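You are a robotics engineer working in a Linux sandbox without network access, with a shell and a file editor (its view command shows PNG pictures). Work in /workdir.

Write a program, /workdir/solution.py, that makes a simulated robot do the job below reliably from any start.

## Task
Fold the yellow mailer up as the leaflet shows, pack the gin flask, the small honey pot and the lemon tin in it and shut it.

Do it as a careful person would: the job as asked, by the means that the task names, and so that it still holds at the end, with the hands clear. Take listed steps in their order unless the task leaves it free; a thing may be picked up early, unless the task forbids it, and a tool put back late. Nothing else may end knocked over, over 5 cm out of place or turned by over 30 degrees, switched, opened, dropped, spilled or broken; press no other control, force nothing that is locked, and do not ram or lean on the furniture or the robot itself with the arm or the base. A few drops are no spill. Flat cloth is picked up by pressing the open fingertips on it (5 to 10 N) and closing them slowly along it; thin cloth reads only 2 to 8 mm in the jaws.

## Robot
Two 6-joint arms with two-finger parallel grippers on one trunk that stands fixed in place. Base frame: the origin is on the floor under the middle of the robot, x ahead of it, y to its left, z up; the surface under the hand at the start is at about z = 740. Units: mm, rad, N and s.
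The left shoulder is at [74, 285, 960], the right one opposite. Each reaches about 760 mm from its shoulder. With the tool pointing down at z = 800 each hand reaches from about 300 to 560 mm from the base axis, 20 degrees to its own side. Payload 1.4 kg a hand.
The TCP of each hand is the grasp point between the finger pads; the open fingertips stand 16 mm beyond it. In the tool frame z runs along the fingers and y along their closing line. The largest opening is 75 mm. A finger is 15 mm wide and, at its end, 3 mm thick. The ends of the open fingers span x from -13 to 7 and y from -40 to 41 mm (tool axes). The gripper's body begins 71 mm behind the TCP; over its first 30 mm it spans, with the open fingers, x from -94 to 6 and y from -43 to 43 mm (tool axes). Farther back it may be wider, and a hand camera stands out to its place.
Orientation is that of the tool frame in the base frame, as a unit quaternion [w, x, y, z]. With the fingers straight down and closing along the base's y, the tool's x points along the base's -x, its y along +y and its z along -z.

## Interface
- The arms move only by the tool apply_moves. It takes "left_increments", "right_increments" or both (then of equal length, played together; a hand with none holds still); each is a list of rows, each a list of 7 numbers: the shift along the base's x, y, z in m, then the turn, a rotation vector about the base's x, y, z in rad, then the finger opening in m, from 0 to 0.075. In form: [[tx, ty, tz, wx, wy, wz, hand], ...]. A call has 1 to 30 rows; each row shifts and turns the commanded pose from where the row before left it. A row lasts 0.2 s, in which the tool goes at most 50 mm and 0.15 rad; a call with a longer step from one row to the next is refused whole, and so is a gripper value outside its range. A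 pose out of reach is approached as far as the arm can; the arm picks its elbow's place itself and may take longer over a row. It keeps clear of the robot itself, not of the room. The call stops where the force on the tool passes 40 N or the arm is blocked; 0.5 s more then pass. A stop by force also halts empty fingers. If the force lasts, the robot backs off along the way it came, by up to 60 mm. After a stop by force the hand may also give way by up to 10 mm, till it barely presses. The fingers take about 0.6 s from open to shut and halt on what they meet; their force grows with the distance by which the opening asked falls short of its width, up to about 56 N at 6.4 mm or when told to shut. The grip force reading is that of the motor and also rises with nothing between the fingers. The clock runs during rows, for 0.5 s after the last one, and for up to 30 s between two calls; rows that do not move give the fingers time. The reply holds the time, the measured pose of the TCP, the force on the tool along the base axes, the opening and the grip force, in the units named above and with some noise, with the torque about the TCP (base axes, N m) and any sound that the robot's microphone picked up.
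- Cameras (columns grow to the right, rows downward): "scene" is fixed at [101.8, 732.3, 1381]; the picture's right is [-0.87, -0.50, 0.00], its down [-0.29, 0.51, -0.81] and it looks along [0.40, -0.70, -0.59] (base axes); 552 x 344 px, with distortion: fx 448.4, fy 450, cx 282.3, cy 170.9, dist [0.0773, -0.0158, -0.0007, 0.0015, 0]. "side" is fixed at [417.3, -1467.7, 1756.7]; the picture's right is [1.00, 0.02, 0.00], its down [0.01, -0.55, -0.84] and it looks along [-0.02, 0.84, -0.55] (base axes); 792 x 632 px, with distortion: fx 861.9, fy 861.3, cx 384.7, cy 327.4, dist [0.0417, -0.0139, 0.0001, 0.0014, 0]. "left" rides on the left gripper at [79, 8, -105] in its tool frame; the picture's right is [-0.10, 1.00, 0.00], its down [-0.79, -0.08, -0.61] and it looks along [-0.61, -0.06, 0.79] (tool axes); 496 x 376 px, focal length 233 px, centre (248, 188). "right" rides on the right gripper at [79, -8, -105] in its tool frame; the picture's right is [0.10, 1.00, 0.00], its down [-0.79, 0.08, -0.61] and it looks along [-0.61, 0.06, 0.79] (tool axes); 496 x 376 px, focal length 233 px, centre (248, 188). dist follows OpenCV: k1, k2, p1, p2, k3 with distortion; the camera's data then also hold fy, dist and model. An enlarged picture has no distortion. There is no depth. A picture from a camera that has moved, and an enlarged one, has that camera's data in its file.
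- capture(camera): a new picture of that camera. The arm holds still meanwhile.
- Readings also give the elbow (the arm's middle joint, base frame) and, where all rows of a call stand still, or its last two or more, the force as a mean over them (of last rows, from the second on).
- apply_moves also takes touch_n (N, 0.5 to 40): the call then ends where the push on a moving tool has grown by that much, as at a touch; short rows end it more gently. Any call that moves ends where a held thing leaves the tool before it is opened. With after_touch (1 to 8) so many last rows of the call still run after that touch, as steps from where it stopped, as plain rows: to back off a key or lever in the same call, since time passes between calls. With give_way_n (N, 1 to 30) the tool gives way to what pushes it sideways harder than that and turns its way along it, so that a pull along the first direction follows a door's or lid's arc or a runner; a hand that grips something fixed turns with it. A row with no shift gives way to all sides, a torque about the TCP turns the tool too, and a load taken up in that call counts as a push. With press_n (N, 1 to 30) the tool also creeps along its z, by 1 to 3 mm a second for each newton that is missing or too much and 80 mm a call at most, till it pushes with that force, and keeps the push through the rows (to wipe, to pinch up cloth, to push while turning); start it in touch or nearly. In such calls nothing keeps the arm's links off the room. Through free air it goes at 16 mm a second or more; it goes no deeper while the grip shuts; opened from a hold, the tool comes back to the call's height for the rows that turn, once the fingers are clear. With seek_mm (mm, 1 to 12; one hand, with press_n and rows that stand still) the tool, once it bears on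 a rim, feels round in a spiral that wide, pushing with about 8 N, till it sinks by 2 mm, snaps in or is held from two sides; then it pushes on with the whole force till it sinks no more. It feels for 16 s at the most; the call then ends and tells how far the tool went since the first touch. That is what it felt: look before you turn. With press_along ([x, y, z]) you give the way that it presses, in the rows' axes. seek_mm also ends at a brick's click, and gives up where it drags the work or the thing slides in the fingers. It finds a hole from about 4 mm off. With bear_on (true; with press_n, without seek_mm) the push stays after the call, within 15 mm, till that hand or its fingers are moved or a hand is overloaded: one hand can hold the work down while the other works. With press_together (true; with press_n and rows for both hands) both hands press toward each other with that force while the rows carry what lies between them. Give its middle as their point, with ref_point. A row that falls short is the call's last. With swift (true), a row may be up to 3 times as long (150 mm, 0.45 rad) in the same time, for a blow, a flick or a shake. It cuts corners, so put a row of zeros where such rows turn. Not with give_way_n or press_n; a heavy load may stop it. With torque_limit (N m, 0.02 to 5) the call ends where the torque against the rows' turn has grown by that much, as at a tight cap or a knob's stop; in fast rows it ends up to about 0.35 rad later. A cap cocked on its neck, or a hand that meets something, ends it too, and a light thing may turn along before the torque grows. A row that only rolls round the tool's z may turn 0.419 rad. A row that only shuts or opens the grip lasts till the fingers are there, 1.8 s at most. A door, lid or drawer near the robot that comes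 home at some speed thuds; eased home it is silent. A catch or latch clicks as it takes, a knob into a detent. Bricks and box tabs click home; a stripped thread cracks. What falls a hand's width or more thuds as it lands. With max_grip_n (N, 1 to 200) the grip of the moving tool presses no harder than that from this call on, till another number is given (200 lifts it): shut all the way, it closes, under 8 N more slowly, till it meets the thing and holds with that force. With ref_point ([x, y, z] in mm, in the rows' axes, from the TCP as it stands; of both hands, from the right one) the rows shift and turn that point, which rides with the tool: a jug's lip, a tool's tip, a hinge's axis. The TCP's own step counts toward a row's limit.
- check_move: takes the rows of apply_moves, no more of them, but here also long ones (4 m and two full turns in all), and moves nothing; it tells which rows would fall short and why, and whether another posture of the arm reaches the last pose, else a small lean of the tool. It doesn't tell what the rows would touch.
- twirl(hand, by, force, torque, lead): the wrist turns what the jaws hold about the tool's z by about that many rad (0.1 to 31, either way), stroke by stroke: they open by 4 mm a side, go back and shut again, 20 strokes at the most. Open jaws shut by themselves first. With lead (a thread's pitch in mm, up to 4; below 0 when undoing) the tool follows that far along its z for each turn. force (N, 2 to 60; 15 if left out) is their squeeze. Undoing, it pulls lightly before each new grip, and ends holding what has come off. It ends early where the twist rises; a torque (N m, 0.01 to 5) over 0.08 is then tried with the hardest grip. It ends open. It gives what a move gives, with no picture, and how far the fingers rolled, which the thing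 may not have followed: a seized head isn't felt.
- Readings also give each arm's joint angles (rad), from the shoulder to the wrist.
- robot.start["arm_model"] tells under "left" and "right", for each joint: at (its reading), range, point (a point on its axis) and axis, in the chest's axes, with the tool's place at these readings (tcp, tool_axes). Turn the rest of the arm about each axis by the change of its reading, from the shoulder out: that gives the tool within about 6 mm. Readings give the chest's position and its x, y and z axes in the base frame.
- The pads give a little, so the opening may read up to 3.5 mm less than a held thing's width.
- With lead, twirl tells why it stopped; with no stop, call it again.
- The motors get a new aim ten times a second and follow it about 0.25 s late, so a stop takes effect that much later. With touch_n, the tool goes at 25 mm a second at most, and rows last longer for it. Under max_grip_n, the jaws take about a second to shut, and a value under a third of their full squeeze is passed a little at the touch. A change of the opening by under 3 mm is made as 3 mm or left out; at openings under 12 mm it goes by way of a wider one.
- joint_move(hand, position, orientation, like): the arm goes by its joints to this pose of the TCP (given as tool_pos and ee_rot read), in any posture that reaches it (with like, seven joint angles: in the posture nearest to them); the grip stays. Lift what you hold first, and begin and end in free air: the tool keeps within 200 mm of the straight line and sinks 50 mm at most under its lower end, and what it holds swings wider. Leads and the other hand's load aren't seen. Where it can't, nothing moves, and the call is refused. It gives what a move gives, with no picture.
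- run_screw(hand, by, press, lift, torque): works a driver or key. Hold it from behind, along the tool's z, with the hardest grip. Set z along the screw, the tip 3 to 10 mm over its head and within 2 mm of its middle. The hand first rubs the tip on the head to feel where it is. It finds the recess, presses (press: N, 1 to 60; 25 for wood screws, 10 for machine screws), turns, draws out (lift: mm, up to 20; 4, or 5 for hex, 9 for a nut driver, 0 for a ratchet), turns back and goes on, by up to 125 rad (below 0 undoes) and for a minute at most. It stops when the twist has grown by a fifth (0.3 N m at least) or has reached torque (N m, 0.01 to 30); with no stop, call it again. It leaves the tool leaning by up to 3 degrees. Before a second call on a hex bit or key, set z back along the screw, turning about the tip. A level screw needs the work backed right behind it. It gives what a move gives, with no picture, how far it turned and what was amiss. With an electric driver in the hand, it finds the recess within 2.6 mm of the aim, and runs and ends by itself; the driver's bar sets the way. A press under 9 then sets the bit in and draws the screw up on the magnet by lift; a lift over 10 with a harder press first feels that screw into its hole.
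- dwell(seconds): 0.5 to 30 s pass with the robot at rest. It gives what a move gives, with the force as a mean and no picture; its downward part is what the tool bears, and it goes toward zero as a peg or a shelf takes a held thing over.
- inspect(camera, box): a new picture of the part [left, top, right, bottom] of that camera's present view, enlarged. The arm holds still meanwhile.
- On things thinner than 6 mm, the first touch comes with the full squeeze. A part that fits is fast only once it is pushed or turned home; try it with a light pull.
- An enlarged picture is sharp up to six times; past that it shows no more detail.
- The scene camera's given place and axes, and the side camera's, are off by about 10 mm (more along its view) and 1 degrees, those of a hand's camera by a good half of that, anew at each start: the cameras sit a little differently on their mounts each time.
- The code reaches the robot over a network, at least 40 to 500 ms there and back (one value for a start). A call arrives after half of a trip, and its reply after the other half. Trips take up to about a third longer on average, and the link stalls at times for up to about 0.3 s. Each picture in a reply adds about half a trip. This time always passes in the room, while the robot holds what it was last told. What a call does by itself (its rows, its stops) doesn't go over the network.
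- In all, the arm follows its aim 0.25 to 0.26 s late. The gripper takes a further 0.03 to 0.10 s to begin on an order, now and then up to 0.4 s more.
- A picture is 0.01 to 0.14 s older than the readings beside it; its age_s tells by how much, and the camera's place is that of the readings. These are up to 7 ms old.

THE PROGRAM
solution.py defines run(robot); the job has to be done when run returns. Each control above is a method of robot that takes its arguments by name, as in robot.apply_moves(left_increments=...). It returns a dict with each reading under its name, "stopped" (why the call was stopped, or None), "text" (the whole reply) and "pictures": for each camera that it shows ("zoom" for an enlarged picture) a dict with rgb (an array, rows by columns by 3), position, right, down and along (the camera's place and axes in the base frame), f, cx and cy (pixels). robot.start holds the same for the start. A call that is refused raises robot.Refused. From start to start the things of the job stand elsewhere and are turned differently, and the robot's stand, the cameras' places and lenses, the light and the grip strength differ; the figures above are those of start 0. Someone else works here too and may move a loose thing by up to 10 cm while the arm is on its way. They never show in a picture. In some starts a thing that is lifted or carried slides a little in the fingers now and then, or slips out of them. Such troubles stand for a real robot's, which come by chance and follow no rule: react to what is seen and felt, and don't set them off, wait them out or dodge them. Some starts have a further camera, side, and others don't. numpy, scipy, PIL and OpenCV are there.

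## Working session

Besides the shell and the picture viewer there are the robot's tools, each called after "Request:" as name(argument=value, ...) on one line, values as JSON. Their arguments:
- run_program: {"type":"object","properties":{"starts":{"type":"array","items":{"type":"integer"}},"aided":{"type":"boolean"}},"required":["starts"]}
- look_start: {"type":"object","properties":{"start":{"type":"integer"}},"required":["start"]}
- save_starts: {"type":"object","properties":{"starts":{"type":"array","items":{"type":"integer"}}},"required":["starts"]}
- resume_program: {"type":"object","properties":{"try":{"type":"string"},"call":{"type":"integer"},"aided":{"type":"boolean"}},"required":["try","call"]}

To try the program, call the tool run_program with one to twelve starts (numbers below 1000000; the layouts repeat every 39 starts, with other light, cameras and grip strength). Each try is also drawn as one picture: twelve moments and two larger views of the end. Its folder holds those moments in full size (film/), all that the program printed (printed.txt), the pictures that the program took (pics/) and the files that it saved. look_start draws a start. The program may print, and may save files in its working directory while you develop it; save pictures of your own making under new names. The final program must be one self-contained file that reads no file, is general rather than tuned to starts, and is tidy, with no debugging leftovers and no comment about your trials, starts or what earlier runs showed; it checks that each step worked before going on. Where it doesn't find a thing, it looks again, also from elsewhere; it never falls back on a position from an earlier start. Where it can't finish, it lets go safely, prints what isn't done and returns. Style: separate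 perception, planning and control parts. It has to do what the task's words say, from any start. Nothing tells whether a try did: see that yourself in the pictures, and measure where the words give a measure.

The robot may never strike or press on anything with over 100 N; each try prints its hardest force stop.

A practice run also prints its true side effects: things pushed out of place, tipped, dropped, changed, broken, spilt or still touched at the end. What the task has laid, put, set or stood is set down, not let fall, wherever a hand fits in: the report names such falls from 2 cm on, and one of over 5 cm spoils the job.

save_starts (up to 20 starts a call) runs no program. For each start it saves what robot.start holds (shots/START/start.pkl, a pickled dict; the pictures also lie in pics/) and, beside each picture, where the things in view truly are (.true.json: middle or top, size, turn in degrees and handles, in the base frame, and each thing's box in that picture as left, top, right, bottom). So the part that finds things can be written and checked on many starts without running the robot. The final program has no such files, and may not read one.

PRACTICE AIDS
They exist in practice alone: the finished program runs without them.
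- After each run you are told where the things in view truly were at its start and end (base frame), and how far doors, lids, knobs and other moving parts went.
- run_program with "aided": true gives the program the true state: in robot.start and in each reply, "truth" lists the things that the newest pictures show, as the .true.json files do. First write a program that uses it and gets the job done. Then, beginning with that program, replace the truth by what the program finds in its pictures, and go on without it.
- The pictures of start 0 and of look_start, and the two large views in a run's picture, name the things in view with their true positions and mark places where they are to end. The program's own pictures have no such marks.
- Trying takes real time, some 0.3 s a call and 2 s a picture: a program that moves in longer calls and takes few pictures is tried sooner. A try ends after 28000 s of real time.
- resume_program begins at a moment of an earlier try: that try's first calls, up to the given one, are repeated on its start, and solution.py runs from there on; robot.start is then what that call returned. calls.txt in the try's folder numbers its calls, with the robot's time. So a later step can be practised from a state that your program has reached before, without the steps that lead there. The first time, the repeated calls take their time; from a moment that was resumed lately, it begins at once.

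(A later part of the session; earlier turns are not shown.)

Request:
run_program(starts=[195,196,197,198,199,200,201,202,203,204,205,206], aided=true)

```text
start 195: the program ran to its end; ended at 1681 s after 648 calls; force stops 0; side effects: none; picture: runs/154_start195/film.png
truly, at the start (base frame, mm): yellow mailer middle [398.0, -63.0, 741.0], turned -98.0 degrees; gin flask middle [425.0, 259.0, 751.0], turned 180.0 degrees; yellow mailer inside top [402.0, -63.0, 743.0], turned -98.0 degrees; small honey pot middle [303.0, -439.0, 756.0], turned 156.0 degrees; lemon tin middle [421.0, -387.0, 749.0], turned 136.0 degrees; yellow mailer right inner wall middle [371.0, -247.0, 741.0], turned to 0.0 degrees (shut 90.0, open 0.0); yellow mailer right wall top middle [376.0, -216.0, 741.0], turned to 0.0 degrees (shut 90.0, open 0.0); yellow mailer right front ear middle [301.0, -163.0, 741.0], turned to -0.0 degrees (shut 90.0, open 0.0); yellow mailer right outer wall middle [381.0, -184.0, 741.0], turned to -0.0 degrees (shut 90.0, open 0.0); yellow mailer right back ear middle [463.0, -187.0, 741.0], turned to 0.0 degrees (shut 90.0, open 0.0); yellow mailer front wall middle [317.0, -50.0, 741.0], turned to 0.0 degrees (shut 90.0, open 0.0); box leaflet middle [621.0, 297.0, 873.0], turned -89.0 degrees; yellow mailer left inner wall middle [426.0, 122.0, 741.0], turned to 0.0 degrees (shut 90.0, open 0.0); yellow mailer right lid wing middle [547.0, -189.0, 741.0], turned to 0.0 degrees (shut 90.0, open 0.0); yellow mailer back wall middle [481.0, -75.0, 741.0], turned to -0.0 degrees (shut 90.0, open 0.0); yellow mailer left wall top middle [421.0, 91.0, 741.0], turned to 0.0 degrees (shut 90.0, open 0.0)
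truly, at the end (base frame, mm): yellow mailer middle [405.0, 5.0, 741.0], turned -88.0 degrees; gin flask middle [428.0, 18.0, 754.0], turned -177.0 degrees; yellow mailer inside top [409.0, 5.0, 743.0], turned -88.0 degrees; small honey pot middle [378.0, 37.0, 759.0], turned 143.0 degrees; lemon tin middle [383.0, -43.0, 752.0], turned 122.0 degrees; yellow mailer left wall top middle [401.0, 95.0, 800.0], turned to 82.4 degrees (shut 90.0, open 0.0); yellow mailer right wall top middle [408.0, -85.0, 800.0], turned to 81.6 degrees (shut 90.0, open 0.0); yellow mailer left front ear middle [370.0, 94.0, 769.0], turned to 89.5 degrees (shut 90.0, open 0.0); yellow mailer right front ear middle [377.0, -86.0, 769.0], turned to 89.5 degrees (shut 90.0, open 0.0); yellow mailer left lid wing middle [402.0, 86.0, 776.0], turned to 92.6 degrees (shut 90.0, open 0.0); yellow mailer left outer wall middle [401.0, 98.0, 771.0], turned to 89.6 degrees (shut 90.0, open 0.0); yellow mailer left inner wall middle [401.0, 91.0, 772.0], turned to 96.9 degrees (shut 90.0, open 0.0); yellow mailer right lid wing middle [409.0, -76.0, 776.0], turned to 92.0 degrees (shut 90.0, open 0.0); yellow mailer right outer wall middle [408.0, -88.0, 771.0], turned to 89.6 degrees (shut 90.0, open 0.0); yellow mailer right inner wall middle [408.0, -81.0, 772.0], turned to 97.6 degrees (shut 90.0, open 0.0); yellow mailer left back ear middle [431.0, 96.0, 769.0], turned to 89.6 degrees (shut 90.0, open 0.0)
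truly, parts that move: yellow mailer right inner wall turns from 90 (shut) to 0 (open) degrees: 0 at the start, 0 to 104.1 on the way, 97.6 at the end; yellow mailer right wall top turns from 90 (shut) to 0 (open) degrees: 0 at the start, 0 to 98.6 on the way, 81.6 at the end; yellow mailer right front ear turns from 90 (shut) to 0 (open) degrees: -0 at the start, -0 to 172 on the way, 89.5 at the end; yellow mailer right outer wall turns from 90 (shut) to 0 (open) degrees: -0 at the start, -0.1 to 90.6 on the way, 89.6 at the end; yellow mailer right back ear turns from 90 (shut) to 0 (open) degrees: 0 at the start, 0 to 172 on the way, 89.6 at the end; yellow mailer front wall turns from 90 (shut) to 0 (open) degrees: 0 at the start, 0 to 92.5 on the way, 89.3 at the end; yellow mailer left inner wall turns from 90 (shut) to 0 (open) degrees: 0 at the start, 0 to 111.4 on the way, 96.9 at the end; yellow mailer right lid wing turns from 90 (shut) to 0 (open) degrees: 0 at the start, -1.5 to 172 on the way, 92 at the end

start 196: the program ran to its end; ended at 1525 s after 638 calls; force stops 0; side effects: none; picture: runs/154_start196/film.png
truly, at the start (base frame, mm): yellow mailer middle [367.0, -8.0, 741.0], turned -72.0 degrees; gin flask middle [357.0, 418.0, 751.0], turned -175.0 degrees; yellow mailer inside top [371.0, -7.0, 743.0], turned -72.0 degrees; small honey pot middle [506.0, -270.0, 756.0], turned 35.0 degrees; lemon tin middle [581.0, -136.0, 749.0], turned -76.0 degrees; yellow mailer left outer wall middle [329.0, 108.0, 741.0], turned to -0.0 degrees (shut 90.0, open 0.0); yellow mailer left wall top middle [319.0, 139.0, 741.0], turned to 0.0 degrees (shut 90.0, open 0.0); yellow mailer right front ear middle [325.0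, -142.0, 741.0], turned to -0.0 degrees (shut 90.0, open 0.0); yellow mailer left inner wall middle [310.0, 169.0, 741.0], turned to 0.0 degrees (shut 90.0, open 0.0); yellow mailer left front ear middle [255.0, 74.0, 741.0], turned to -0.0 degrees (shut 90.0, open 0.0); yellow mailer front wall middle [289.0, -34.0, 741.0], turned to 0.0 degrees (shut 90.0, open 0.0); yellow mailer left back ear middle [410.0, 125.0, 741.0], turned to 0.0 degrees (shut 90.0, open 0.0); yellow mailer right outer wall middle [405.0, -125.0, 741.0], turned to -0.0 degrees (shut 90.0, open 0.0); yellow mailer right wall top middle [415.0, -156.0, 741.0], turned to 0.0 degrees (shut 90.0, open 0.0); yellow mailer right inner wall middle [425.0, -186.0, 741.0], turned to 0.0 degrees (shut 90.0, open 0.0); yellow mailer back wall middle [447.0, 17.0, 741.0], turned to -0.0 degrees (shut 90.0, open 0.0)
truly, at the end (base frame, mm): yellow mailer middle [403.0, -1.0, 741.0], turned -91.0 degrees; gin flask middle [425.0, -14.0, 754.0], turned -1.0 degrees; yellow mailer inside top [407.0, -1.0, 743.0], turned -91.0 degrees; small honey pot middle [377.0, -38.0, 759.0], turned 21.0 degrees; lemon tin middle [385.0, 47.0, 752.0], turned -92.0 degrees; yellow mailer left wall top middle [405.0, 89.0, 800.0], turned to 82.0 degrees (shut 90.0, open 0.0); yellow mailer right wall top middle [401.0, -91.0, 800.0], turned to 83.8 degrees (shut 90.0, open 0.0); yellow mailer left front ear middle [375.0, 90.0, 769.0], turned to 89.5 degrees (shut 90.0, open 0.0); yellow mailer left lid wing middle [406.0, 80.0, 776.0], turned to 92.0 degrees (shut 90.0, open 0.0); yellow mailer right front ear middle [370.0, -90.0, 769.0], turned to 89.5 degrees (shut 90.0, open 0.0); yellow mailer left outer wall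 middle [405.0, 93.0, 771.0], turned to 89.6 degrees (shut 90.0, open 0.0); yellow mailer left inner wall middle [405.0, 86.0, 772.0], turned to 97.2 degrees (shut 90.0, open 0.0); yellow mailer right lid wing middle [402.0, -82.0, 776.0], turned to 91.6 degrees (shut 90.0, open 0.0); yellow mailer right outer wall middle [401.0, -94.0, 771.0], turned to 89.5 degrees (shut 90.0, open 0.0); yellow mailer right inner wall middle [401.0, -87.0, 772.0], turned to 95.5 degrees (shut 90.0, open 0.0); yellow mailer left back ear middle [435.0, 88.0, 769.0], turned to 89.5 degrees (shut 90.0, open 0.0)
truly, parts that move: yellow mailer left outer wall turns from 90 (shut) to 0 (open) degrees: -0 at the start, -0.1 to 90.4 on the way, 89.6 at the end; yellow mailer left wall top turns from 90 (shut) to 0 (open) degrees: 0 at the start, 0 to 98.5 on the way, 82 at the end; yellow mailer right front ear turns from 90 (shut) to 0 (open) degrees: -0 at the start, -0 to 172 on the way, 89.5 at the end; yellow mailer left inner wall turns from 90 (shut) to 0 (open) degrees: 0 at the start, 0 to 100.7 on the way, 97.2 at the end; yellow mailer left front ear turns from 90 (shut) to 0 (open) degrees: -0 at the start, -0 to 172 on the way, 89.5 at the end; yellow mailer front wall turns from 90 (shut) to 0 (open) degrees: 0 at the start, -0.1 to 92.5 on the way, 89.3 at the end; yellow mailer left back ear turns from 90 (shut) to 0 (open) degrees: 0 at the start, 0 to 172 on the way, 89.5 at the end; yellow mailer right outer wall turns from 90 (shut) to 0 (open) degrees: -0 at the start, -0 to 90.4 on the way, 89.5 at the end

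start 197: the program ran to its end; ended at 1446 s after 650 calls; force stops 0; side effects: none; picture: runs/154_start197/film.png
truly, at the start (base frame, mm): yellow mailer middle [287.0, -20.0, 741.0], turned -83.0 degrees; gin flask middle [414.0, 304.0, 751.0], turned -98.0 degrees; yellow mailer inside top [291.0, -19.0, 743.0], turned -83.0 degrees; small honey pot middle [298.0, -332.0, 756.0], turned 17.0 degrees; lemon tin middle [546.0, -157.0, 749.0], turned -135.0 degrees; yellow mailer right inner wall middle [309.0, -205.0, 741.0], turned to 0.0 degrees (shut 90.0, open 0.0); yellow mailer right wall top middle [305.0, -174.0, 741.0], turned to 0.0 degrees (shut 90.0, open 0.0); yellow mailer right outer wall middle [301.0, -142.0, 741.0], turned to -0.0 degrees (shut 90.0, open 0.0); yellow mailer right back ear middle [381.0, -123.0, 741.0], turned to 0.0 degrees (shut 90.0, open 0.0); yellow mailer right front ear middle [219.0, -142.0, 741.0], turned to -0.0 degrees (shut 90.0, open 0.0); yellow mailer right lid wing middle [463.0, -103.0, 741.0], turned to 0.0 degrees (shut 90.0, open 0.0); yellow mailer left outer wall middle [272.0, 102.0, 741.0], turned to -0.0 degrees (shut 90.0, open 0.0); yellow mailer left wall top middle [268.0, 134.0, 741.0], turned to 0.0 degrees (shut 90.0, open 0.0); yellow mailer left front ear middle [192.0, 83.0, 741.0], turned to -0.0 degrees (shut 90.0, open 0.0); yellow mailer left inner wall middle [264.0, 165.0, 741.0], turned to 0.0 degrees (shut 90.0, open 0.0); yellow mailer back wall middle [369.0, -10.0, 741.0], turned to -0.0 degrees (shut 90.0, open 0.0)
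truly, at the end (base frame, mm): yellow mailer middle [406.0, -7.0, 741.0], turned -93.0 degrees; gin flask middle [429.0, 7.0, 754.0], turned 179.0 degrees; yellow mailer inside top [410.0, -7.0, 743.0], turned -93.0 degrees; lemon tin middle [381.0, -52.0, 752.0], turned 117.0 degrees; yellow mailer left wall top middle [410.0, 83.0, 800.0], turned to 83.1 degrees (shut 90.0, open 0.0); yellow mailer right wall top middle [402.0, -97.0, 800.0], turned to 82.3 degrees (shut 90.0, open 0.0); yellow mailer left front ear middle [380.0, 85.0, 769.0], turned to 89.5 degrees (shut 90.0, open 0.0); yellow mailer left lid wing middle [411.0, 74.0, 776.0], turned to 92.7 degrees (shut 90.0, open 0.0); yellow mailer left outer wall middle [410.0, 87.0, 771.0], turned to 89.6 degrees (shut 90.0, open 0.0); yellow mailer left inner wall middle [410.0, 80.0, 772.0], turned to 96.1 degrees (shut 90.0, open 0.0); yellow mailer right lid wing middle [403.0, -88.0, 776.0], turned to 91.3 degrees (shut 90.0, open 0.0); yellow mailer right outer wall middle [402.0, -100.0, 771.0], turned to 89.6 degrees (shut 90.0, open 0.0); yellow mailer right inner wall middle [402.0, -93.0, 772.0], turned to 97.0 degrees (shut 90.0, open 0.0); yellow mailer left back ear middle [440.0, 82.0, 769.0], turned to 89.5 degrees (shut 90.0, open 0.0); yellow mailer right back ear middle [432.0, -98.0, 769.0], turned to 89.5 degrees (shut 90.0, open 0.0); yellow mailer lid middle [407.0, -7.0, 797.0], turned to 91.2 degrees (shut 90.0, open 0.0)
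truly, parts that move: yellow mailer right inner wall turns from 90 (shut) to 0 (open) degrees: 0 at the start, 0 to 107.7 on the way, 97 at the end; yellow mailer right wall top turns from 90 (shut) to 0 (open) degrees: 0 at the start, 0 to 98.8 on the way, 82.3 at the end; yellow mailer right outer wall turns from 90 (shut) to 0 (open) degrees: -0 at the start, -0.1 to 90.5 on the way, 89.6 at the end; yellow mailer right back ear turns from 90 (shut) to 0 (open) degrees: 0 at the start, 0 to 172 on the way, 89.5 at the end; yellow mailer right front ear turns from 90 (shut) to 0 (open) degrees: -0 at the start, -0 to 172 on the way, 89.5 at the end; yellow mailer right lid wing turns from 90 (shut) to 0 (open) degrees: 0 at the start, 0 to 172 on the way, 91.3 at the end; yellow mailer left outer wall turns from 90 (shut) to 0 (open) degrees: -0 at the start, -0 to 90.5 on the way, 89.6 at the end; yellow mailer left wall top turns from 90 (shut) to 0 (open) degrees: 0 at the start, 0 to 98.9 on the way, 83.1 at the end

start 198: the program ran to its end; ended at 1569 s after 680 calls; force stops 0; side effects: none; picture: runs/154_start198/film.png
truly, at the start (base frame, mm): yellow mailer middle [313.0, -54.0, 741.0], turned -86.0 degrees; gin flask middle [350.0, 309.0, 751.0], turned -67.0 degrees; yellow mailer inside top [317.0, -54.0, 743.0], turned -86.0 degrees; small honey pot middle [252.0, -378.0, 756.0], turned 10.0 degrees; lemon tin middle [386.0, -423.0, 749.0], turned 128.0 degrees; yellow mailer left outer wall middle [305.0, 68.0, 741.0], turned to -0.0 degrees (shut 90.0, open 0.0); yellow mailer left front ear middle [224.0, 54.0, 741.0], turned to -0.0 degrees (shut 90.0, open 0.0); yellow mailer left wall top middle [303.0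, 100.0, 741.0], turned to 0.0 degrees (shut 90.0, open 0.0); yellow mailer front wall middle [230.0, -60.0, 741.0], turned to 0.0 degrees (shut 90.0, open 0.0); yellow mailer left inner wall middle [301.0, 132.0, 741.0], turned to 0.0 degrees (shut 90.0, open 0.0); yellow mailer left back ear middle [387.0, 64.0, 741.0], turned to 0.0 degrees (shut 90.0, open 0.0); yellow mailer back wall middle [396.0, -49.0, 741.0], turned to -0.0 degrees (shut 90.0, open 0.0); yellow mailer right inner wall middle [325.0, -241.0, 741.0], turned to 0.0 degrees (shut 90.0, open 0.0); yellow mailer left lid wing middle [471.0, 59.0, 741.0], turned to 0.0 degrees (shut 90.0, open 0.0); yellow mailer right wall top middle [323.0, -209.0, 741.0], turned to 0.0 degrees (shut 90.0, open 0.0); yellow mailer right front ear middle [239.0, -173.0, 741.0], turned to -0.0 degrees (shut 90.0, open 0.0)
truly, at the end (base frame, mm): yellow mailer middle [415.0, -9.0, 741.0], turned -89.0 degrees; gin flask middle [438.0, 9.0, 754.0], turned -179.0 degrees; yellow mailer inside top [419.0, -9.0, 743.0], turned -89.0 degrees; small honey pot middle [388.0, 30.0, 759.0], turned -30.0 degrees; lemon tin middle [390.0, -56.0, 752.0], turned 114.0 degrees; yellow mailer left wall top middle [414.0, 82.0, 800.0], turned to 83.2 degrees (shut 90.0, open 0.0); yellow mailer right wall top middle [416.0, -99.0, 800.0], turned to 81.6 degrees (shut 90.0, open 0.0); yellow mailer left lid wing middle [412.0, 73.0, 786.0], turned to 92.0 degrees (shut 90.0, open 0.0); yellow mailer right lid wing middle [414.0, -90.0, 786.0], turned to 91.5 degrees (shut 90.0, open 0.0); yellow mailer left front ear middle [383.0, 81.0, 769.0], turned to 89.5 degrees (shut 90.0, open 0.0); yellow mailer right front ear middle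 [385.0, -99.0, 769.0], turned to 89.5 degrees (shut 90.0, open 0.0); yellow mailer left outer wall middle [414.0, 85.0, 771.0], turned to 89.6 degrees (shut 90.0, open 0.0); yellow mailer left inner wall middle [414.0, 78.0, 772.0], turned to 96.0 degrees (shut 90.0, open 0.0); yellow mailer right outer wall middle [416.0, -102.0, 771.0], turned to 89.6 degrees (shut 90.0, open 0.0); yellow mailer left back ear middle [444.0, 82.0, 769.0], turned to 89.5 degrees (shut 90.0, open 0.0); yellow mailer lid middle [417.0, -9.0, 807.0], turned to 82.2 degrees (shut 90.0, open 0.0)
truly, parts that move: yellow mailer left outer wall turns from 90 (shut) to 0 (open) degrees: -0 at the start, -0 to 90.5 on the way, 89.6 at the end; yellow mailer left front ear turns from 90 (shut) to 0 (open) degrees: -0 at the start, -0 to 172 on the way, 89.5 at the end; yellow mailer left wall top turns from 90 (shut) to 0 (open) degrees: 0 at the start, 0 to 99.4 on the way, 83.2 at the end; yellow mailer front wall turns from 90 (shut) to 0 (open) degrees: 0 at the start, 0 to 92.5 on the way, 90 at the end; yellow mailer left inner wall turns from 90 (shut) to 0 (open) degrees: 0 at the start, 0 to 105.3 on the way, 96 at the end; yellow mailer left back ear turns from 90 (shut) to 0 (open) degrees: 0 at the start, 0 to 172 on the way, 89.5 at the end; yellow mailer back wall turns from 90 (shut) to 0 (open) degrees: -0 at the start, -0.2 to 91.3 on the way, 89.9 at the end; yellow mailer right inner wall turns from 90 (shut) to 0 (open) degrees: 0 at the start, 0 to 106.8 on the way, 97.6 at the end

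start 199: the program ran to its end; ended at 1564 s after 664 calls; force stops 0; side effects: none; picture: runs/154_start199/film.png
truly, at the start (base frame, mm): yellow mailer middle [461.0, -142.0, 741.0], turned -77.0 degrees; gin flask middle [354.0, 108.0, 751.0], turned -19.0 degrees; yellow mailer inside top [465.0, -141.0, 743.0], turned -77.0 degrees; small honey pot middle [589.0, -407.0, 756.0], turned 69.0 degrees; lemon tin middle [344.0, -404.0, 749.0], turned -134.0 degrees; yellow mailer left front ear middle [355.0, -50.0, 741.0], turned to -0.0 degrees (shut 90.0, open 0.0); yellow mailer left inner wall middle [418.0, 40.0, 741.0], turned to 0.0 degrees (shut 90.0, open 0.0); yellow mailer left wall top middle [425.0, 9.0, 741.0], turned to 0.0 degrees (shut 90.0, open 0.0); yellow mailer left outer wall middle [432.0, -22.0, 741.0], turned to -0.0 degrees (shut 90.0, open 0.0); yellow mailer right front ear middle [407.0, -271.0, 741.0], turned to -0.0 degrees (shut 90.0, open 0.0); yellow mailer front wall middle [380.0, -161.0, 741.0], turned to 0.0 degrees (shut 90.0, open 0.0); yellow mailer left back ear middle [514.0, -12.0, 741.0], turned to 0.0 degrees (shut 90.0, open 0.0); yellow mailer right outer wall middle [489.0, -261.0, 741.0], turned to -0.0 degrees (shut 90.0, open 0.0); yellow mailer right wall top middle [496.0, -292.0, 741.0], turned to 0.0 degrees (shut 90.0, open 0.0); yellow mailer right inner wall middle [504.0, -323.0, 741.0], turned to 0.0 degrees (shut 90.0, open 0.0); yellow mailer back wall middle [542.0, -122.0, 741.0], turned to -0.0 degrees (shut 90.0, open 0.0)
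truly, at the end (base frame, mm): yellow mailer middle [408.0, 7.0, 741.0], turned -89.0 degrees; gin flask middle [430.0, 22.0, 754.0], turned -179.0 degrees; yellow mailer inside top [412.0, 7.0, 743.0], turned -89.0 degrees; small honey pot middle [382.0, 43.0, 759.0], turned 56.0 degrees; lemon tin middle [384.0, -36.0, 752.0], turned -151.0 degrees; yellow mailer left wall top middle [406.0, 97.0, 800.0], turned to 81.9 degrees (shut 90.0, open 0.0); yellow mailer right wall top middle [409.0, -83.0, 800.0], turned to 81.8 degrees (shut 90.0, open 0.0); yellow mailer left front ear middle [376.0, 97.0, 769.0], turned to 89.5 degrees (shut 90.0, open 0.0); yellow mailer right front ear middle [378.0, -83.0, 769.0], turned to 89.5 degrees (shut 90.0, open 0.0); yellow mailer left lid wing middle [407.0, 88.0, 776.0], turned to 92.6 degrees (shut 90.0, open 0.0); yellow mailer left outer wall middle [406.0, 101.0, 771.0], turned to 89.6 degrees (shut 90.0, open 0.0); yellow mailer right lid wing middle [409.0, -74.0, 776.0], turned to 92.2 degrees (shut 90.0, open 0.0); yellow mailer left inner wall middle [406.0, 93.0, 772.0], turned to 97.3 degrees (shut 90.0, open 0.0); yellow mailer right outer wall middle [409.0, -86.0, 771.0], turned to 89.6 degrees (shut 90.0, open 0.0); yellow mailer right inner wall middle [409.0, -79.0, 772.0], turned to 97.4 degrees (shut 90.0, open 0.0); yellow mailer left back ear middle [436.0, 98.0, 769.0], turned to 89.5 degrees (shut 90.0, open 0.0)
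truly, parts that move: yellow mailer left front ear turns from 90 (shut) to 0 (open) degrees: -0 at the start, -0 to 172 on the way, 89.5 at the end; yellow mailer left inner wall turns from 90 (shut) to 0 (open) degrees: 0 at the start, 0 to 112 on the way, 97.3 at the end; yellow mailer left wall top turns from 90 (shut) to 0 (open) degrees: 0 at the start, 0 to 98.9 on the way, 81.9 at the end; yellow mailer left outer wall turns from 90 (shut) to 0 (open) degrees: -0 at the start, -0 to 90.5 on the way, 89.6 at the end; yellow mailer right front ear turns from 90 (shut) to 0 (open) degrees: -0 at the start, -0 to 172 on the way, 89.5 at the end; yellow mailer front wall turns from 90 (shut) to 0 (open) degrees: 0 at the start, -0.5 to 92.5 on the way, 89.2 at the end; yellow mailer left back ear turns from 90 (shut) to 0 (open) degrees: 0 at the start, 0 to 172 on the way, 89.5 at the end; yellow mailer right outer wall turns from 90 (shut) to 0 (open) degrees: -0 at the start, -0.1 to 90.5 on the way, 89.6 at the end

start 200: the program ran to its end; ended at 1008 s after 483 calls; force stops 0; side effects: none; picture: runs/154_start200/film.png
truly, at the start (base frame, mm): yellow mailer middle [391.0, -113.0, 741.0], turned -73.0 degrees; gin flask middle [308.0, 240.0, 751.0], turned 102.0 degrees; yellow mailer inside top [395.0, -111.0, 743.0], turned -73.0 degrees; small honey pot middle [253.0, -370.0, 756.0], turned -145.0 degrees; lemon tin middle [322.0, -481.0, 749.0], turned 105.0 degrees; yellow mailer right front ear middle [345.0, -245.0, 741.0], turned to -0.0 degrees (shut 90.0, open 0.0); yellow mailer right wall top middle [435.0, -261.0, 741.0], turned to 0.0 degrees (shut 90.0, open 0.0); yellow mailer right outer wall middle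 [426.0, -230.0, 741.0], turned to -0.0 degrees (shut 90.0, open 0.0); yellow mailer right inner wall middle [444.0, -291.0, 741.0], turned to 0.0 degrees (shut 90.0, open 0.0); yellow mailer front wall middle [312.0, -136.0, 741.0], turned to 0.0 degrees (shut 90.0, open 0.0); box leaflet middle [620.0, 309.0, 873.0], turned -92.0 degrees; yellow mailer right back ear middle [502.0, -198.0, 741.0], turned to 0.0 degrees (shut 90.0, open 0.0); yellow mailer left inner wall middle [338.0, 66.0, 741.0], turned to 0.0 degrees (shut 90.0, open 0.0); yellow mailer back wall middle [471.0, -89.0, 741.0], turned to -0.0 degrees (shut 90.0, open 0.0); yellow mailer left wall top middle [347.0, 36.0, 741.0], turned to 0.0 degrees (shut 90.0, open 0.0); yellow mailer left front ear middle [281.0, -27.0, 741.0], turned to -0.0 degrees (shut 90.0, open 0.0)
truly, at the end (base frame, mm): yellow mailer middle [405.0, -13.0, 741.0], turned -47.0 degrees; gin flask middle [278.0, 147.0, 751.0], turned 101.0 degrees; yellow mailer inside top [408.0, -10.0, 743.0], turned -47.0 degrees; small honey pot middle [253.0, -370.0, 756.0], turned -145.0 degrees; lemon tin middle [322.0, -481.0, 749.0], turned 105.0 degrees; yellow mailer left lid wing middle [375.0, 101.0, 853.0], turned to 0.1 degrees (shut 90.0, open 0.0); yellow mailer tuck flap middle [446.0, 26.0, 930.0], turned to -0.0 degrees (shut 90.0, open 0.0); yellow mailer left wall top middle [344.0, 53.0, 800.0], turned to 80.2 degrees (shut 90.0, open 0.0); yellow mailer lid middle [446.0, 25.0, 852.0], turned to -0.1 degrees (shut 90.0, open 0.0); yellow mailer left back ear middle [366.0, 74.0, 769.0], turned to 89.6 degrees (shut 90.0, open 0.0); yellow mailer left outer wall middle [341.0, 56.0, 771.0], turned to 89.6 degrees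 (shut 90.0, open 0.0); yellow mailer left inner wall middle [346.0, 51.0, 772.0], turned to 98.9 degrees (shut 90.0, open 0.0); yellow mailer right wall top middle [467.0, -79.0, 800.0], turned to 80.9 degrees (shut 90.0, open 0.0); yellow mailer left front ear middle [321.0, 32.0, 769.0], turned to 89.6 degrees (shut 90.0, open 0.0); yellow mailer front wall middle [365.0, -50.0, 770.0], turned to 89.3 degrees (shut 90.0, open 0.0); yellow mailer right front ear middle [444.0, -99.0, 769.0], turned to 89.5 degrees (shut 90.0, open 0.0)
truly, parts that move: yellow mailer right front ear turns from 90 (shut) to 0 (open) degrees: -0 at the start, -0 to 172 on the way, 89.5 at the end; yellow mailer right wall top turns from 90 (shut) to 0 (open) degrees: 0 at the start, 0 to 99.1 on the way, 80.9 at the end; yellow mailer right outer wall turns from 90 (shut) to 0 (open) degrees: -0 at the start, -0 to 90.5 on the way, 89.6 at the end; yellow mailer right inner wall turns from 90 (shut) to 0 (open) degrees: 0 at the start, 0 to 107.8 on the way, 98.3 at the end; yellow mailer front wall turns from 90 (shut) to 0 (open) degrees: 0 at the start, -0.5 to 92.5 on the way, 89.3 at the end; yellow mailer right back ear turns from 90 (shut) to 0 (open) degrees: 0 at the start, 0 to 172 on the way, 89.5 at the end; yellow mailer left inner wall turns from 90 (shut) to 0 (open) degrees: 0 at the start, 0 to 108.3 on the way, 98.9 at the end; yellow mailer back wall turns from 90 (shut) to 0 (open) degrees: -0 at the start, -0.2 to 89.3 on the way, 89.3 at the end

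start 201: the program ran to its end; ended at 1646 s after 681 calls; force stops 0; side effects: none; picture: runs/154_start201/film.png
truly, at the start (base frame, mm): yellow mailer middle [270.0, -53.0, 741.0], turned -105.0 degrees; gin flask middle [254.0, 336.0, 751.0], turned 137.0 degrees; yellow mailer inside top [274.0, -54.0, 743.0], turned -105.0 degrees; small honey pot middle [241.0, -408.0, 756.0], turned -35.0 degrees; lemon tin middle [372.0, -299.0, 749.0], turned -60.0 degrees; yellow mailer left outer wall middle [301.0, 65.0, 741.0], turned to -0.0 degrees (shut 90.0, open 0.0); yellow mailer left front ear middle [220.0, 78.0, 741.0], turned to -0.0 degrees (shut 90.0, open 0.0); yellow mailer left wall top middle [310.0, 97.0, 741.0], turned to 0.0 degrees (shut 90.0, open 0.0); yellow mailer left inner wall middle [318.0, 127.0, 741.0], turned to 0.0 degrees (shut 90.0, open 0.0); yellow mailer left back ear middle [378.0, 36.0, 741.0], turned to 0.0 degrees (shut 90.0, open 0.0); yellow mailer right back ear middle [319.0, -184.0, 741.0], turned to 0.0 degrees (shut 90.0, open 0.0); yellow mailer front wall middle [190.0, -32.0, 741.0], turned to 0.0 degrees (shut 90.0, open 0.0); yellow mailer right lid wing middle [402.0, -195.0, 741.0], turned to 0.0 degrees (shut 90.0, open 0.0); yellow mailer right inner wall middle [221.0, -233.0, 741.0], turned to 0.0 degrees (shut 90.0, open 0.0); yellow mailer right wall top middle [230.0, -202.0, 741.0], turned to 0.0 degrees (shut 90.0, open 0.0); yellow mailer back wall middle [350.0, -74.0, 741.0], turned to -0.0 degrees (shut 90.0, open 0.0)
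truly, at the end (base frame, mm): yellow mailer middle [413.0, -5.0, 741.0], turned -94.0 degrees; gin flask middle [435.0, -28.0, 754.0], turned -4.0 degrees; yellow mailer inside top [417.0, -5.0, 743.0], turned -94.0 degrees; small honey pot middle [385.0, -41.0, 759.0], turned -79.0 degrees; lemon tin middle [396.0, 43.0, 752.0], turned -79.0 degrees; yellow mailer left wall top middle [419.0, 85.0, 800.0], turned to 80.8 degrees (shut 90.0, open 0.0); yellow mailer right wall top middle [408.0, -95.0, 800.0], turned to 84.4 degrees (shut 90.0, open 0.0); yellow mailer left front ear middle [388.0, 87.0, 769.0], turned to 89.5 degrees (shut 90.0, open 0.0); yellow mailer left lid wing middle [419.0, 76.0, 776.0], turned to 92.1 degrees (shut 90.0, open 0.0); yellow mailer left outer wall middle [419.0, 88.0, 771.0], turned to 89.6 degrees (shut 90.0, open 0.0); yellow mailer right lid wing middle [409.0, -86.0, 776.0], turned to 91.3 degrees (shut 90.0, open 0.0); yellow mailer right outer wall middle [407.0, -98.0, 771.0], turned to 89.5 degrees (shut 90.0, open 0.0); yellow mailer left inner wall middle [419.0, 81.0, 772.0], turned to 98.4 degrees (shut 90.0, open 0.0); yellow mailer right inner wall middle [408.0, -91.0, 772.0], turned to 94.9 degrees (shut 90.0, open 0.0); yellow mailer right back ear middle [437.0, -97.0, 769.0], turned to 89.5 degrees (shut 90.0, open 0.0); yellow mailer left back ear middle [449.0, 83.0, 769.0], turned to 89.5 degrees (shut 90.0, open 0.0)
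truly, parts that move: yellow mailer left outer wall turns from 90 (shut) to 0 (open) degrees: -0 at the start, -0.1 to 90.6 on the way, 89.6 at the end; yellow mailer left front ear turns from 90 (shut) to 0 (open) degrees: -0 at the start, -0 to 172 on the way, 89.5 at the end; yellow mailer left wall top turns from 90 (shut) to 0 (open) degrees: 0 at the start, 0 to 98.7 on the way, 80.8 at the end; yellow mailer left inner wall turns from 90 (shut) to 0 (open) degrees: 0 at the start, 0 to 111.6 on the way, 98.4 at the end; yellow mailer left back ear turns from 90 (shut) to 0 (open) degrees: 0 at the start, 0 to 172 on the way, 89.5 at the end; yellow mailer right back ear turns from 90 (shut) to 0 (open) degrees: 0 at the start, 0 to 172 on the way, 89.5 at the end; yellow mailer front wall turns from 90 (shut) to 0 (open) degrees: 0 at the start, 0 to 92.5 on the way, 89.2 at the end; yellow mailer right lid wing turns from 90 (shut) to 0 (open) degrees: 0 at the start, 0 to 172 on the way, 91.3 at the end

start 202: the program ran to its end; ended at 1562 s after 691 calls; force stops 1, the hardest at 40 N; side effects: none; picture: runs/154_start202/film.png
truly, at the start (base frame, mm): yellow mailer middle [519.0, -76.0, 741.0], turned 147.0 degrees; gin flask middle [466.0, 217.0, 751.0], turned -43.0 degrees; yellow mailer inside top [517.0, -80.0, 743.0], turned 147.0 degrees; small honey pot middle [628.0, -288.0, 756.0], turned 13.0 degrees; lemon tin middle [511.0, -379.0, 749.0], turned 145.0 degrees; yellow mailer right inner wall middle [363.0, 26.0, 741.0], turned to 0.0 degrees (shut 90.0, open 0.0); yellow mailer right wall top middle [389.0, 8.0, 741.0], turned to 0.0 degrees (shut 90.0, open 0.0); yellow mailer right outer wall middle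 [416.0, -9.0, 741.0], turned to -0.0 degrees (shut 90.0, open 0.0); yellow mailer right back ear middle [379.0, -83.0, 741.0], turned to 0.0 degrees (shut 90.0, open 0.0); yellow mailer right front ear middle [468.0, 54.0, 741.0], turned to -0.0 degrees (shut 90.0, open 0.0); yellow mailer right lid wing middle [342.0, -158.0, 741.0], turned to 0.0 degrees (shut 90.0, open 0.0); absinthe glass middle [365.0, -825.0, 786.0], turned -90.0 degrees; yellow mailer back wall middle [473.0, -146.0, 741.0], turned to -0.0 degrees (shut 90.0, open 0.0); yellow mailer front wall middle [564.0, -7.0, 741.0], turned to 0.0 degrees (shut 90.0, open 0.0); yellow mailer lid middle [429.0, -214.0, 741.0], turned to -0.0 degrees (shut 90.0, open 0.0); yellow mailer tuck flap middle [386.0, -279.0, 741.0], turned to -0.0 degrees (shut 90.0, open 0.0)
truly, at the end (base frame, mm): yellow mailer middle [407.0, 4.0, 741.0], turned -87.0 degrees; gin flask middle [430.0, 16.0, 754.0], turned -175.0 degrees; yellow mailer inside top [411.0, 5.0, 743.0], turned -87.0 degrees; small honey pot middle [379.0, 42.0, 759.0], turned -3.0 degrees; lemon tin middle [390.0, -40.0, 752.0], turned 135.0 degrees; yellow mailer left wall top middle [402.0, 95.0, 800.0], turned to 82.3 degrees (shut 90.0, open 0.0); yellow mailer right wall top middle [412.0, -86.0, 800.0], turned to 81.9 degrees (shut 90.0, open 0.0); yellow mailer right front ear middle [382.0, -87.0, 769.0], turned to 89.5 degrees (shut 90.0, open 0.0); yellow mailer left front ear middle [371.0, 93.0, 769.0], turned to 89.5 degrees (shut 90.0, open 0.0); yellow mailer left outer wall middle [402.0, 98.0, 771.0], turned to 89.6 degrees (shut 90.0, open 0.0); yellow mailer left lid wing middle [403.0, 85.0, 776.0], turned to 93.8 degrees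 (shut 90.0, open 0.0); yellow mailer right lid wing middle [412.0, -77.0, 776.0], turned to 91.4 degrees (shut 90.0, open 0.0); yellow mailer right outer wall middle [412.0, -89.0, 771.0], turned to 89.6 degrees (shut 90.0, open 0.0); yellow mailer left inner wall middle [402.0, 91.0, 772.0], turned to 96.9 degrees (shut 90.0, open 0.0); yellow mailer right inner wall middle [412.0, -82.0, 772.0], turned to 97.3 degrees (shut 90.0, open 0.0); yellow mailer left back ear middle [432.0, 96.0, 769.0], turned to 89.5 degrees (shut 90.0, open 0.0)
truly, parts that move: yellow mailer right inner wall turns from 90 (shut) to 0 (open) degrees: 0 at the start, 0 to 111.9 on the way, 97.3 at the end; yellow mailer right wall top turns from 90 (shut) to 0 (open) degrees: 0 at the start, 0 to 99.1 on the way, 81.9 at the end; yellow mailer right outer wall turns from 90 (shut) to 0 (open) degrees: -0 at the start, -0 to 90.5 on the way, 89.6 at the end; yellow mailer right back ear turns from 90 (shut) to 0 (open) degrees: 0 at the start, 0 to 172 on the way, 89.5 at the end; yellow mailer right front ear turns from 90 (shut) to 0 (open) degrees: -0 at the start, -0 to 172 on the way, 89.5 at the end; yellow mailer right lid wing turns from 90 (shut) to 0 (open) degrees: 0 at the start, 0 to 172 on the way, 91.4 at the end; yellow mailer back wall turns from 90 (shut) to 0 (open) degrees: -0 at the start, -0.1 to 91.3 on the way, 91.3 at the end; yellow mailer front wall turns from 90 (shut) to 0 (open) degrees: 0 at the start, -0.3 to 92.5 on the way, 89.2 at the end

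start 203: the program ran to its end; ended at 1493 s after 637 calls; force stops 0; side effects: none; picture: runs/154_start203/film.png
truly, at the start (base frame, mm): yellow mailer middle [417.0, -54.0, 741.0], turned -100.0 degrees; gin flask middle [462.0, 353.0, 751.0], turned -76.0 degrees; yellow mailer inside top [421.0, -54.0, 743.0], turned -100.0 degrees; small honey pot middle [307.0, -256.0, 756.0], turned -70.0 degrees; lemon tin middle [510.0, -301.0, 749.0], turned 97.0 degrees; yellow mailer left front ear middle [356.0, 72.0, 741.0], turned to -0.0 degrees (shut 90.0, open 0.0); yellow mailer left outer wall middle [438.0, 67.0, 741.0], turned to -0.0 degrees (shut 90.0, open 0.0); yellow mailer left wall top middle [443.0, 99.0, 741.0], turned to 0.0 degrees (shut 90.0, open 0.0); yellow mailer front wall middle [336.0, -40.0, 741.0], turned to 0.0 degrees (shut 90.0, open 0.0); yellow mailer left inner wall middle [449.0, 130.0, 741.0], turned to 0.0 degrees (shut 90.0, open 0.0); yellow mailer right front ear middle [318.0, -152.0, 741.0], turned to -0.0 degrees (shut 90.0, open 0.0); yellow mailer left back ear middle [517.0, 45.0, 741.0], turned to 0.0 degrees (shut 90.0, open 0.0); yellow mailer right wall top middle [391.0, -206.0, 741.0], turned to 0.0 degrees (shut 90.0, open 0.0); yellow mailer right outer wall middle [397.0, -174.0, 741.0], turned to -0.0 degrees (shut 90.0, open 0.0); yellow mailer right inner wall middle [386.0, -238.0, 741.0], turned to 0.0 degrees (shut 90.0, open 0.0); yellow mailer back wall middle [499.0, -68.0, 741.0], turned to -0.0 degrees (shut 90.0, open 0.0)
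truly, at the end (base frame, mm): yellow mailer middle [407.0, -7.0, 741.0], turned -90.0 degrees; gin flask middle [430.0, 5.0, 754.0], turned 179.0 degrees; yellow mailer inside top [411.0, -7.0, 743.0], turned -90.0 degrees; small honey pot middle [383.0, 29.0, 759.0], turned -84.0 degrees; lemon tin middle [387.0, -52.0, 752.0], turned 84.0 degrees; yellow mailer left wall top middle [407.0, 83.0, 800.0], turned to 81.6 degrees (shut 90.0, open 0.0); yellow mailer right wall top middle [406.0, -97.0, 800.0], turned to 80.8 degrees (shut 90.0, open 0.0); yellow mailer left front ear middle [376.0, 83.0, 769.0], turned to 89.5 degrees (shut 90.0, open 0.0); yellow mailer left lid wing middle [408.0, 74.0, 776.0], turned to 92.4 degrees (shut 90.0, open 0.0); yellow mailer left outer wall middle [407.0, 86.0, 771.0], turned to 89.6 degrees (shut 90.0, open 0.0); yellow mailer left inner wall middle [407.0, 79.0, 772.0], turned to 97.6 degrees (shut 90.0, open 0.0); yellow mailer right front ear middle [375.0, -97.0, 769.0], turned to 89.5 degrees (shut 90.0, open 0.0); yellow mailer right lid wing middle [407.0, -89.0, 776.0], turned to 90.7 degrees (shut 90.0, open 0.0); yellow mailer right outer wall middle [406.0, -101.0, 771.0], turned to 89.6 degrees (shut 90.0, open 0.0); yellow mailer right inner wall middle [406.0, -94.0, 772.0], turned to 98.4 degrees (shut 90.0, open 0.0); yellow mailer left back ear middle [437.0, 83.0, 769.0], turned to 89.5 degrees (shut 90.0, open 0.0)
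truly, parts that move: yellow mailer left front ear turns from 90 (shut) to 0 (open) degrees: -0 at the start, -0 to 172 on the way, 89.5 at the end; yellow mailer left outer wall turns from 90 (shut) to 0 (open) degrees: -0 at the start, -0 to 90.5 on the way, 89.6 at the end; yellow mailer left wall top turns from 90 (shut) to 0 (open) degrees: 0 at the start, 0 to 98.6 on the way, 81.6 at the end; yellow mailer front wall turns from 90 (shut) to 0 (open) degrees: 0 at the start, 0 to 92.6 on the way, 89.2 at the end; yellow mailer left inner wall turns from 90 (shut) to 0 (open) degrees: 0 at the start, 0 to 106 on the way, 97.6 at the end; yellow mailer right front ear turns from 90 (shut) to 0 (open) degrees: -0 at the start, -0 to 172 on the way, 89.5 at the end; yellow mailer left back ear turns from 90 (shut) to 0 (open) degrees: 0 at the start, 0 to 172 on the way, 89.5 at the end; yellow mailer right wall top turns from 90 (shut) to 0 (open) degrees: 0 at the start, 0 to 98.2 on the way, 80.8 at the end

start 204: the program ran to its end; ended at 1403 s after 612 calls; force stops 0; side effects: none; picture: runs/154_start204/film.png
truly, at the start (base frame, mm): yellow mailer middle [410.0, 96.0, 741.0], turned -109.0 degrees; gin flask middle [415.0, 417.0, 751.0], turned 67.0 degrees; yellow mailer inside top [414.0, 95.0, 743.0], turned -109.0 degrees; small honey pot middle [317.0, -305.0, 756.0], turned -50.0 degrees; lemon tin middle [332.0, -223.0, 749.0], turned 72.0 degrees; yellow mailer right inner wall middle [349.0, -80.0, 741.0], turned to 0.0 degrees (shut 90.0, open 0.0); yellow mailer left front ear middle [370.0, 230.0, 741.0], turned to -0.0 degrees (shut 90.0, open 0.0); yellow mailer right wall top middle [359.0, -50.0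, 741.0], turned to 0.0 degrees (shut 90.0, open 0.0); yellow mailer right outer wall middle [370.0, -20.0, 741.0], turned to -0.0 degrees (shut 90.0, open 0.0); yellow mailer front wall middle [332.0, 123.0, 741.0], turned to 0.0 degrees (shut 90.0, open 0.0); yellow mailer right front ear middle [296.0, 15.0, 741.0], turned to -0.0 degrees (shut 90.0, open 0.0); yellow mailer left outer wall middle [450.0, 212.0, 741.0], turned to -0.0 degrees (shut 90.0, open 0.0); yellow mailer left wall top middle [461.0, 242.0, 741.0], turned to 0.0 degrees (shut 90.0, open 0.0); yellow mailer right back ear middle [450.0, -38.0, 741.0], turned to 0.0 degrees (shut 90.0, open 0.0); yellow mailer left inner wall middle [471.0, 272.0, 741.0], turned to 0.0 degrees (shut 90.0, open 0.0); yellow mailer left back ear middle [524.0, 177.0, 741.0], turned to 0.0 degrees (shut 90.0, open 0.0)
truly, at the end (base frame, mm): yellow mailer middle [414.0, 2.0, 741.0], turned -92.0 degrees; gin flask middle [437.0, -15.0, 754.0], turned 0.0 degrees; yellow mailer inside top [418.0, 2.0, 743.0], turned -92.0 degrees; small honey pot middle [388.0, -37.0, 759.0], turned -96.0 degrees; lemon tin middle [395.0, 45.0, 752.0], turned 56.0 degrees; yellow mailer left wall top middle [417.0, 92.0, 800.0], turned to 81.4 degrees (shut 90.0, open 0.0); yellow mailer right wall top middle [411.0, -88.0, 800.0], turned to 80.5 degrees (shut 90.0, open 0.0); yellow mailer left front ear middle [387.0, 93.0, 769.0], turned to 89.5 degrees (shut 90.0, open 0.0); yellow mailer left lid wing middle [418.0, 83.0, 776.0], turned to 92.7 degrees (shut 90.0, open 0.0); yellow mailer left outer wall middle [417.0, 95.0, 771.0], turned to 89.6 degrees (shut 90.0, open 0.0); yellow mailer right lid wing middle [412.0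, -80.0, 776.0], turned to 91.4 degrees (shut 90.0, open 0.0); yellow mailer right outer wall middle [411.0, -92.0, 771.0], turned to 89.6 degrees (shut 90.0, open 0.0); yellow mailer left inner wall middle [417.0, 88.0, 772.0], turned to 97.8 degrees (shut 90.0, open 0.0); yellow mailer right inner wall middle [412.0, -85.0, 772.0], turned to 98.7 degrees (shut 90.0, open 0.0); yellow mailer right back ear middle [441.0, -89.0, 769.0], turned to 89.5 degrees (shut 90.0, open 0.0); yellow mailer left back ear middle [447.0, 91.0, 769.0], turned to 89.5 degrees (shut 90.0, open 0.0)
truly, parts that move: yellow mailer right inner wall turns from 90 (shut) to 0 (open) degrees: 0 at the start, 0 to 106.2 on the way, 98.7 at the end; yellow mailer left front ear turns from 90 (shut) to 0 (open) degrees: -0 at the start, -0 to 172 on the way, 89.5 at the end; yellow mailer right wall top turns from 90 (shut) to 0 (open) degrees: 0 at the start, 0 to 91.8 on the way, 80.5 at the end; yellow mailer right outer wall turns from 90 (shut) to 0 (open) degrees: -0 at the start, -0 to 90.5 on the way, 89.6 at the end; yellow mailer front wall turns from 90 (shut) to 0 (open) degrees: 0 at the start, -0.3 to 92.6 on the way, 89.2 at the end; yellow mailer right front ear turns from 90 (shut) to 0 (open) degrees: -0 at the start, -0 to 172 on the way, 89.5 at the end; yellow mailer left outer wall turns from 90 (shut) to 0 (open) degrees: -0 at the start, -0 to 90.6 on the way, 89.6 at the end; yellow mailer left wall top turns from 90 (shut) to 0 (open) degrees: 0 at the start, 0 to 98.5 on the way, 81.4 at the end

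start 205: the program ran to its end; ended at 1454 s after 633 calls; force stops 0; side effects: none; picture: runs/154_start205/film.png
truly, at the start (base frame, mm): yellow mailer middle [360.0, 49.0, 741.0], turned -114.0 degrees; gin flask middle [317.0, 467.0, 751.0], turned 25.0 degrees; yellow mailer inside top [364.0, 48.0, 743.0], turned -114.0 degrees; small honey pot middle [427.0, -210.0, 756.0], turned 176.0 degrees; lemon tin middle [404.0, -285.0, 749.0], turned -103.0 degrees; yellow mailer right inner wall middle [283.0, -121.0, 741.0], turned to 0.0 degrees (shut 90.0, open 0.0); yellow mailer right wall top middle [296.0, -92.0, 741.0], turned to 0.0 degrees (shut 90.0, open 0.0); yellow mailer right outer wall middle [310.0, -62.0, 741.0], turned to -0.0 degrees (shut 90.0, open 0.0); yellow mailer right back ear middle [388.0, -88.0, 741.0], turned to 0.0 degrees (shut 90.0, open 0.0); yellow mailer right front ear middle [239.0, -20.0, 741.0], turned to -0.0 degrees (shut 90.0, open 0.0); yellow mailer left front ear middle [333.0, 187.0, 741.0], turned to -0.0 degrees (shut 90.0, open 0.0); yellow mailer front wall middle [285.0, 83.0, 741.0], turned to 0.0 degrees (shut 90.0, open 0.0); yellow mailer right lid wing middle [468.0, -113.0, 741.0], turned to 0.0 degrees (shut 90.0, open 0.0); yellow mailer left outer wall middle [411.0, 161.0, 741.0], turned to -0.0 degrees (shut 90.0, open 0.0); yellow mailer left wall top middle [424.0, 190.0, 741.0], turned to 0.0 degrees (shut 90.0, open 0.0); yellow mailer back wall middle [436.0, 15.0, 741.0], turned to -0.0 degrees (shut 90.0, open 0.0)
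truly, at the end (base frame, mm): yellow mailer middle [428.0, -3.0, 741.0], turned -90.0 degrees; gin flask middle [452.0, 9.0, 754.0], turned 179.0 degrees; yellow mailer inside top [432.0, -3.0, 743.0], turned -90.0 degrees; small honey pot middle [404.0, 32.0, 759.0], turned 160.0 degrees; lemon tin middle [413.0, -53.0, 752.0], turned -109.0 degrees; yellow mailer right wall top middle [428.0, -93.0, 800.0], turned to 82.5 degrees (shut 90.0, open 0.0); yellow mailer left wall top middle [429.0, 87.0, 800.0], turned to 82.2 degrees (shut 90.0, open 0.0); yellow mailer right front ear middle [397.0, -93.0, 769.0], turned to 89.5 degrees (shut 90.0, open 0.0); yellow mailer left front ear middle [398.0, 87.0, 769.0], turned to 89.5 degrees (shut 90.0, open 0.0); yellow mailer right lid wing middle [428.0, -84.0, 776.0], turned to 91.2 degrees (shut 90.0, open 0.0); yellow mailer right outer wall middle [428.0, -96.0, 771.0], turned to 89.6 degrees (shut 90.0, open 0.0); yellow mailer left lid wing middle [429.0, 78.0, 776.0], turned to 93.4 degrees (shut 90.0, open 0.0); yellow mailer left outer wall middle [429.0, 91.0, 771.0], turned to 89.6 degrees (shut 90.0, open 0.0); yellow mailer right inner wall middle [428.0, -89.0, 772.0], turned to 96.7 degrees (shut 90.0, open 0.0); yellow mailer left inner wall middle [429.0, 83.0, 772.0], turned to 97.0 degrees (shut 90.0, open 0.0); yellow mailer right back ear middle [457.0, -93.0, 769.0], turned to 89.5 degrees (shut 90.0, open 0.0)
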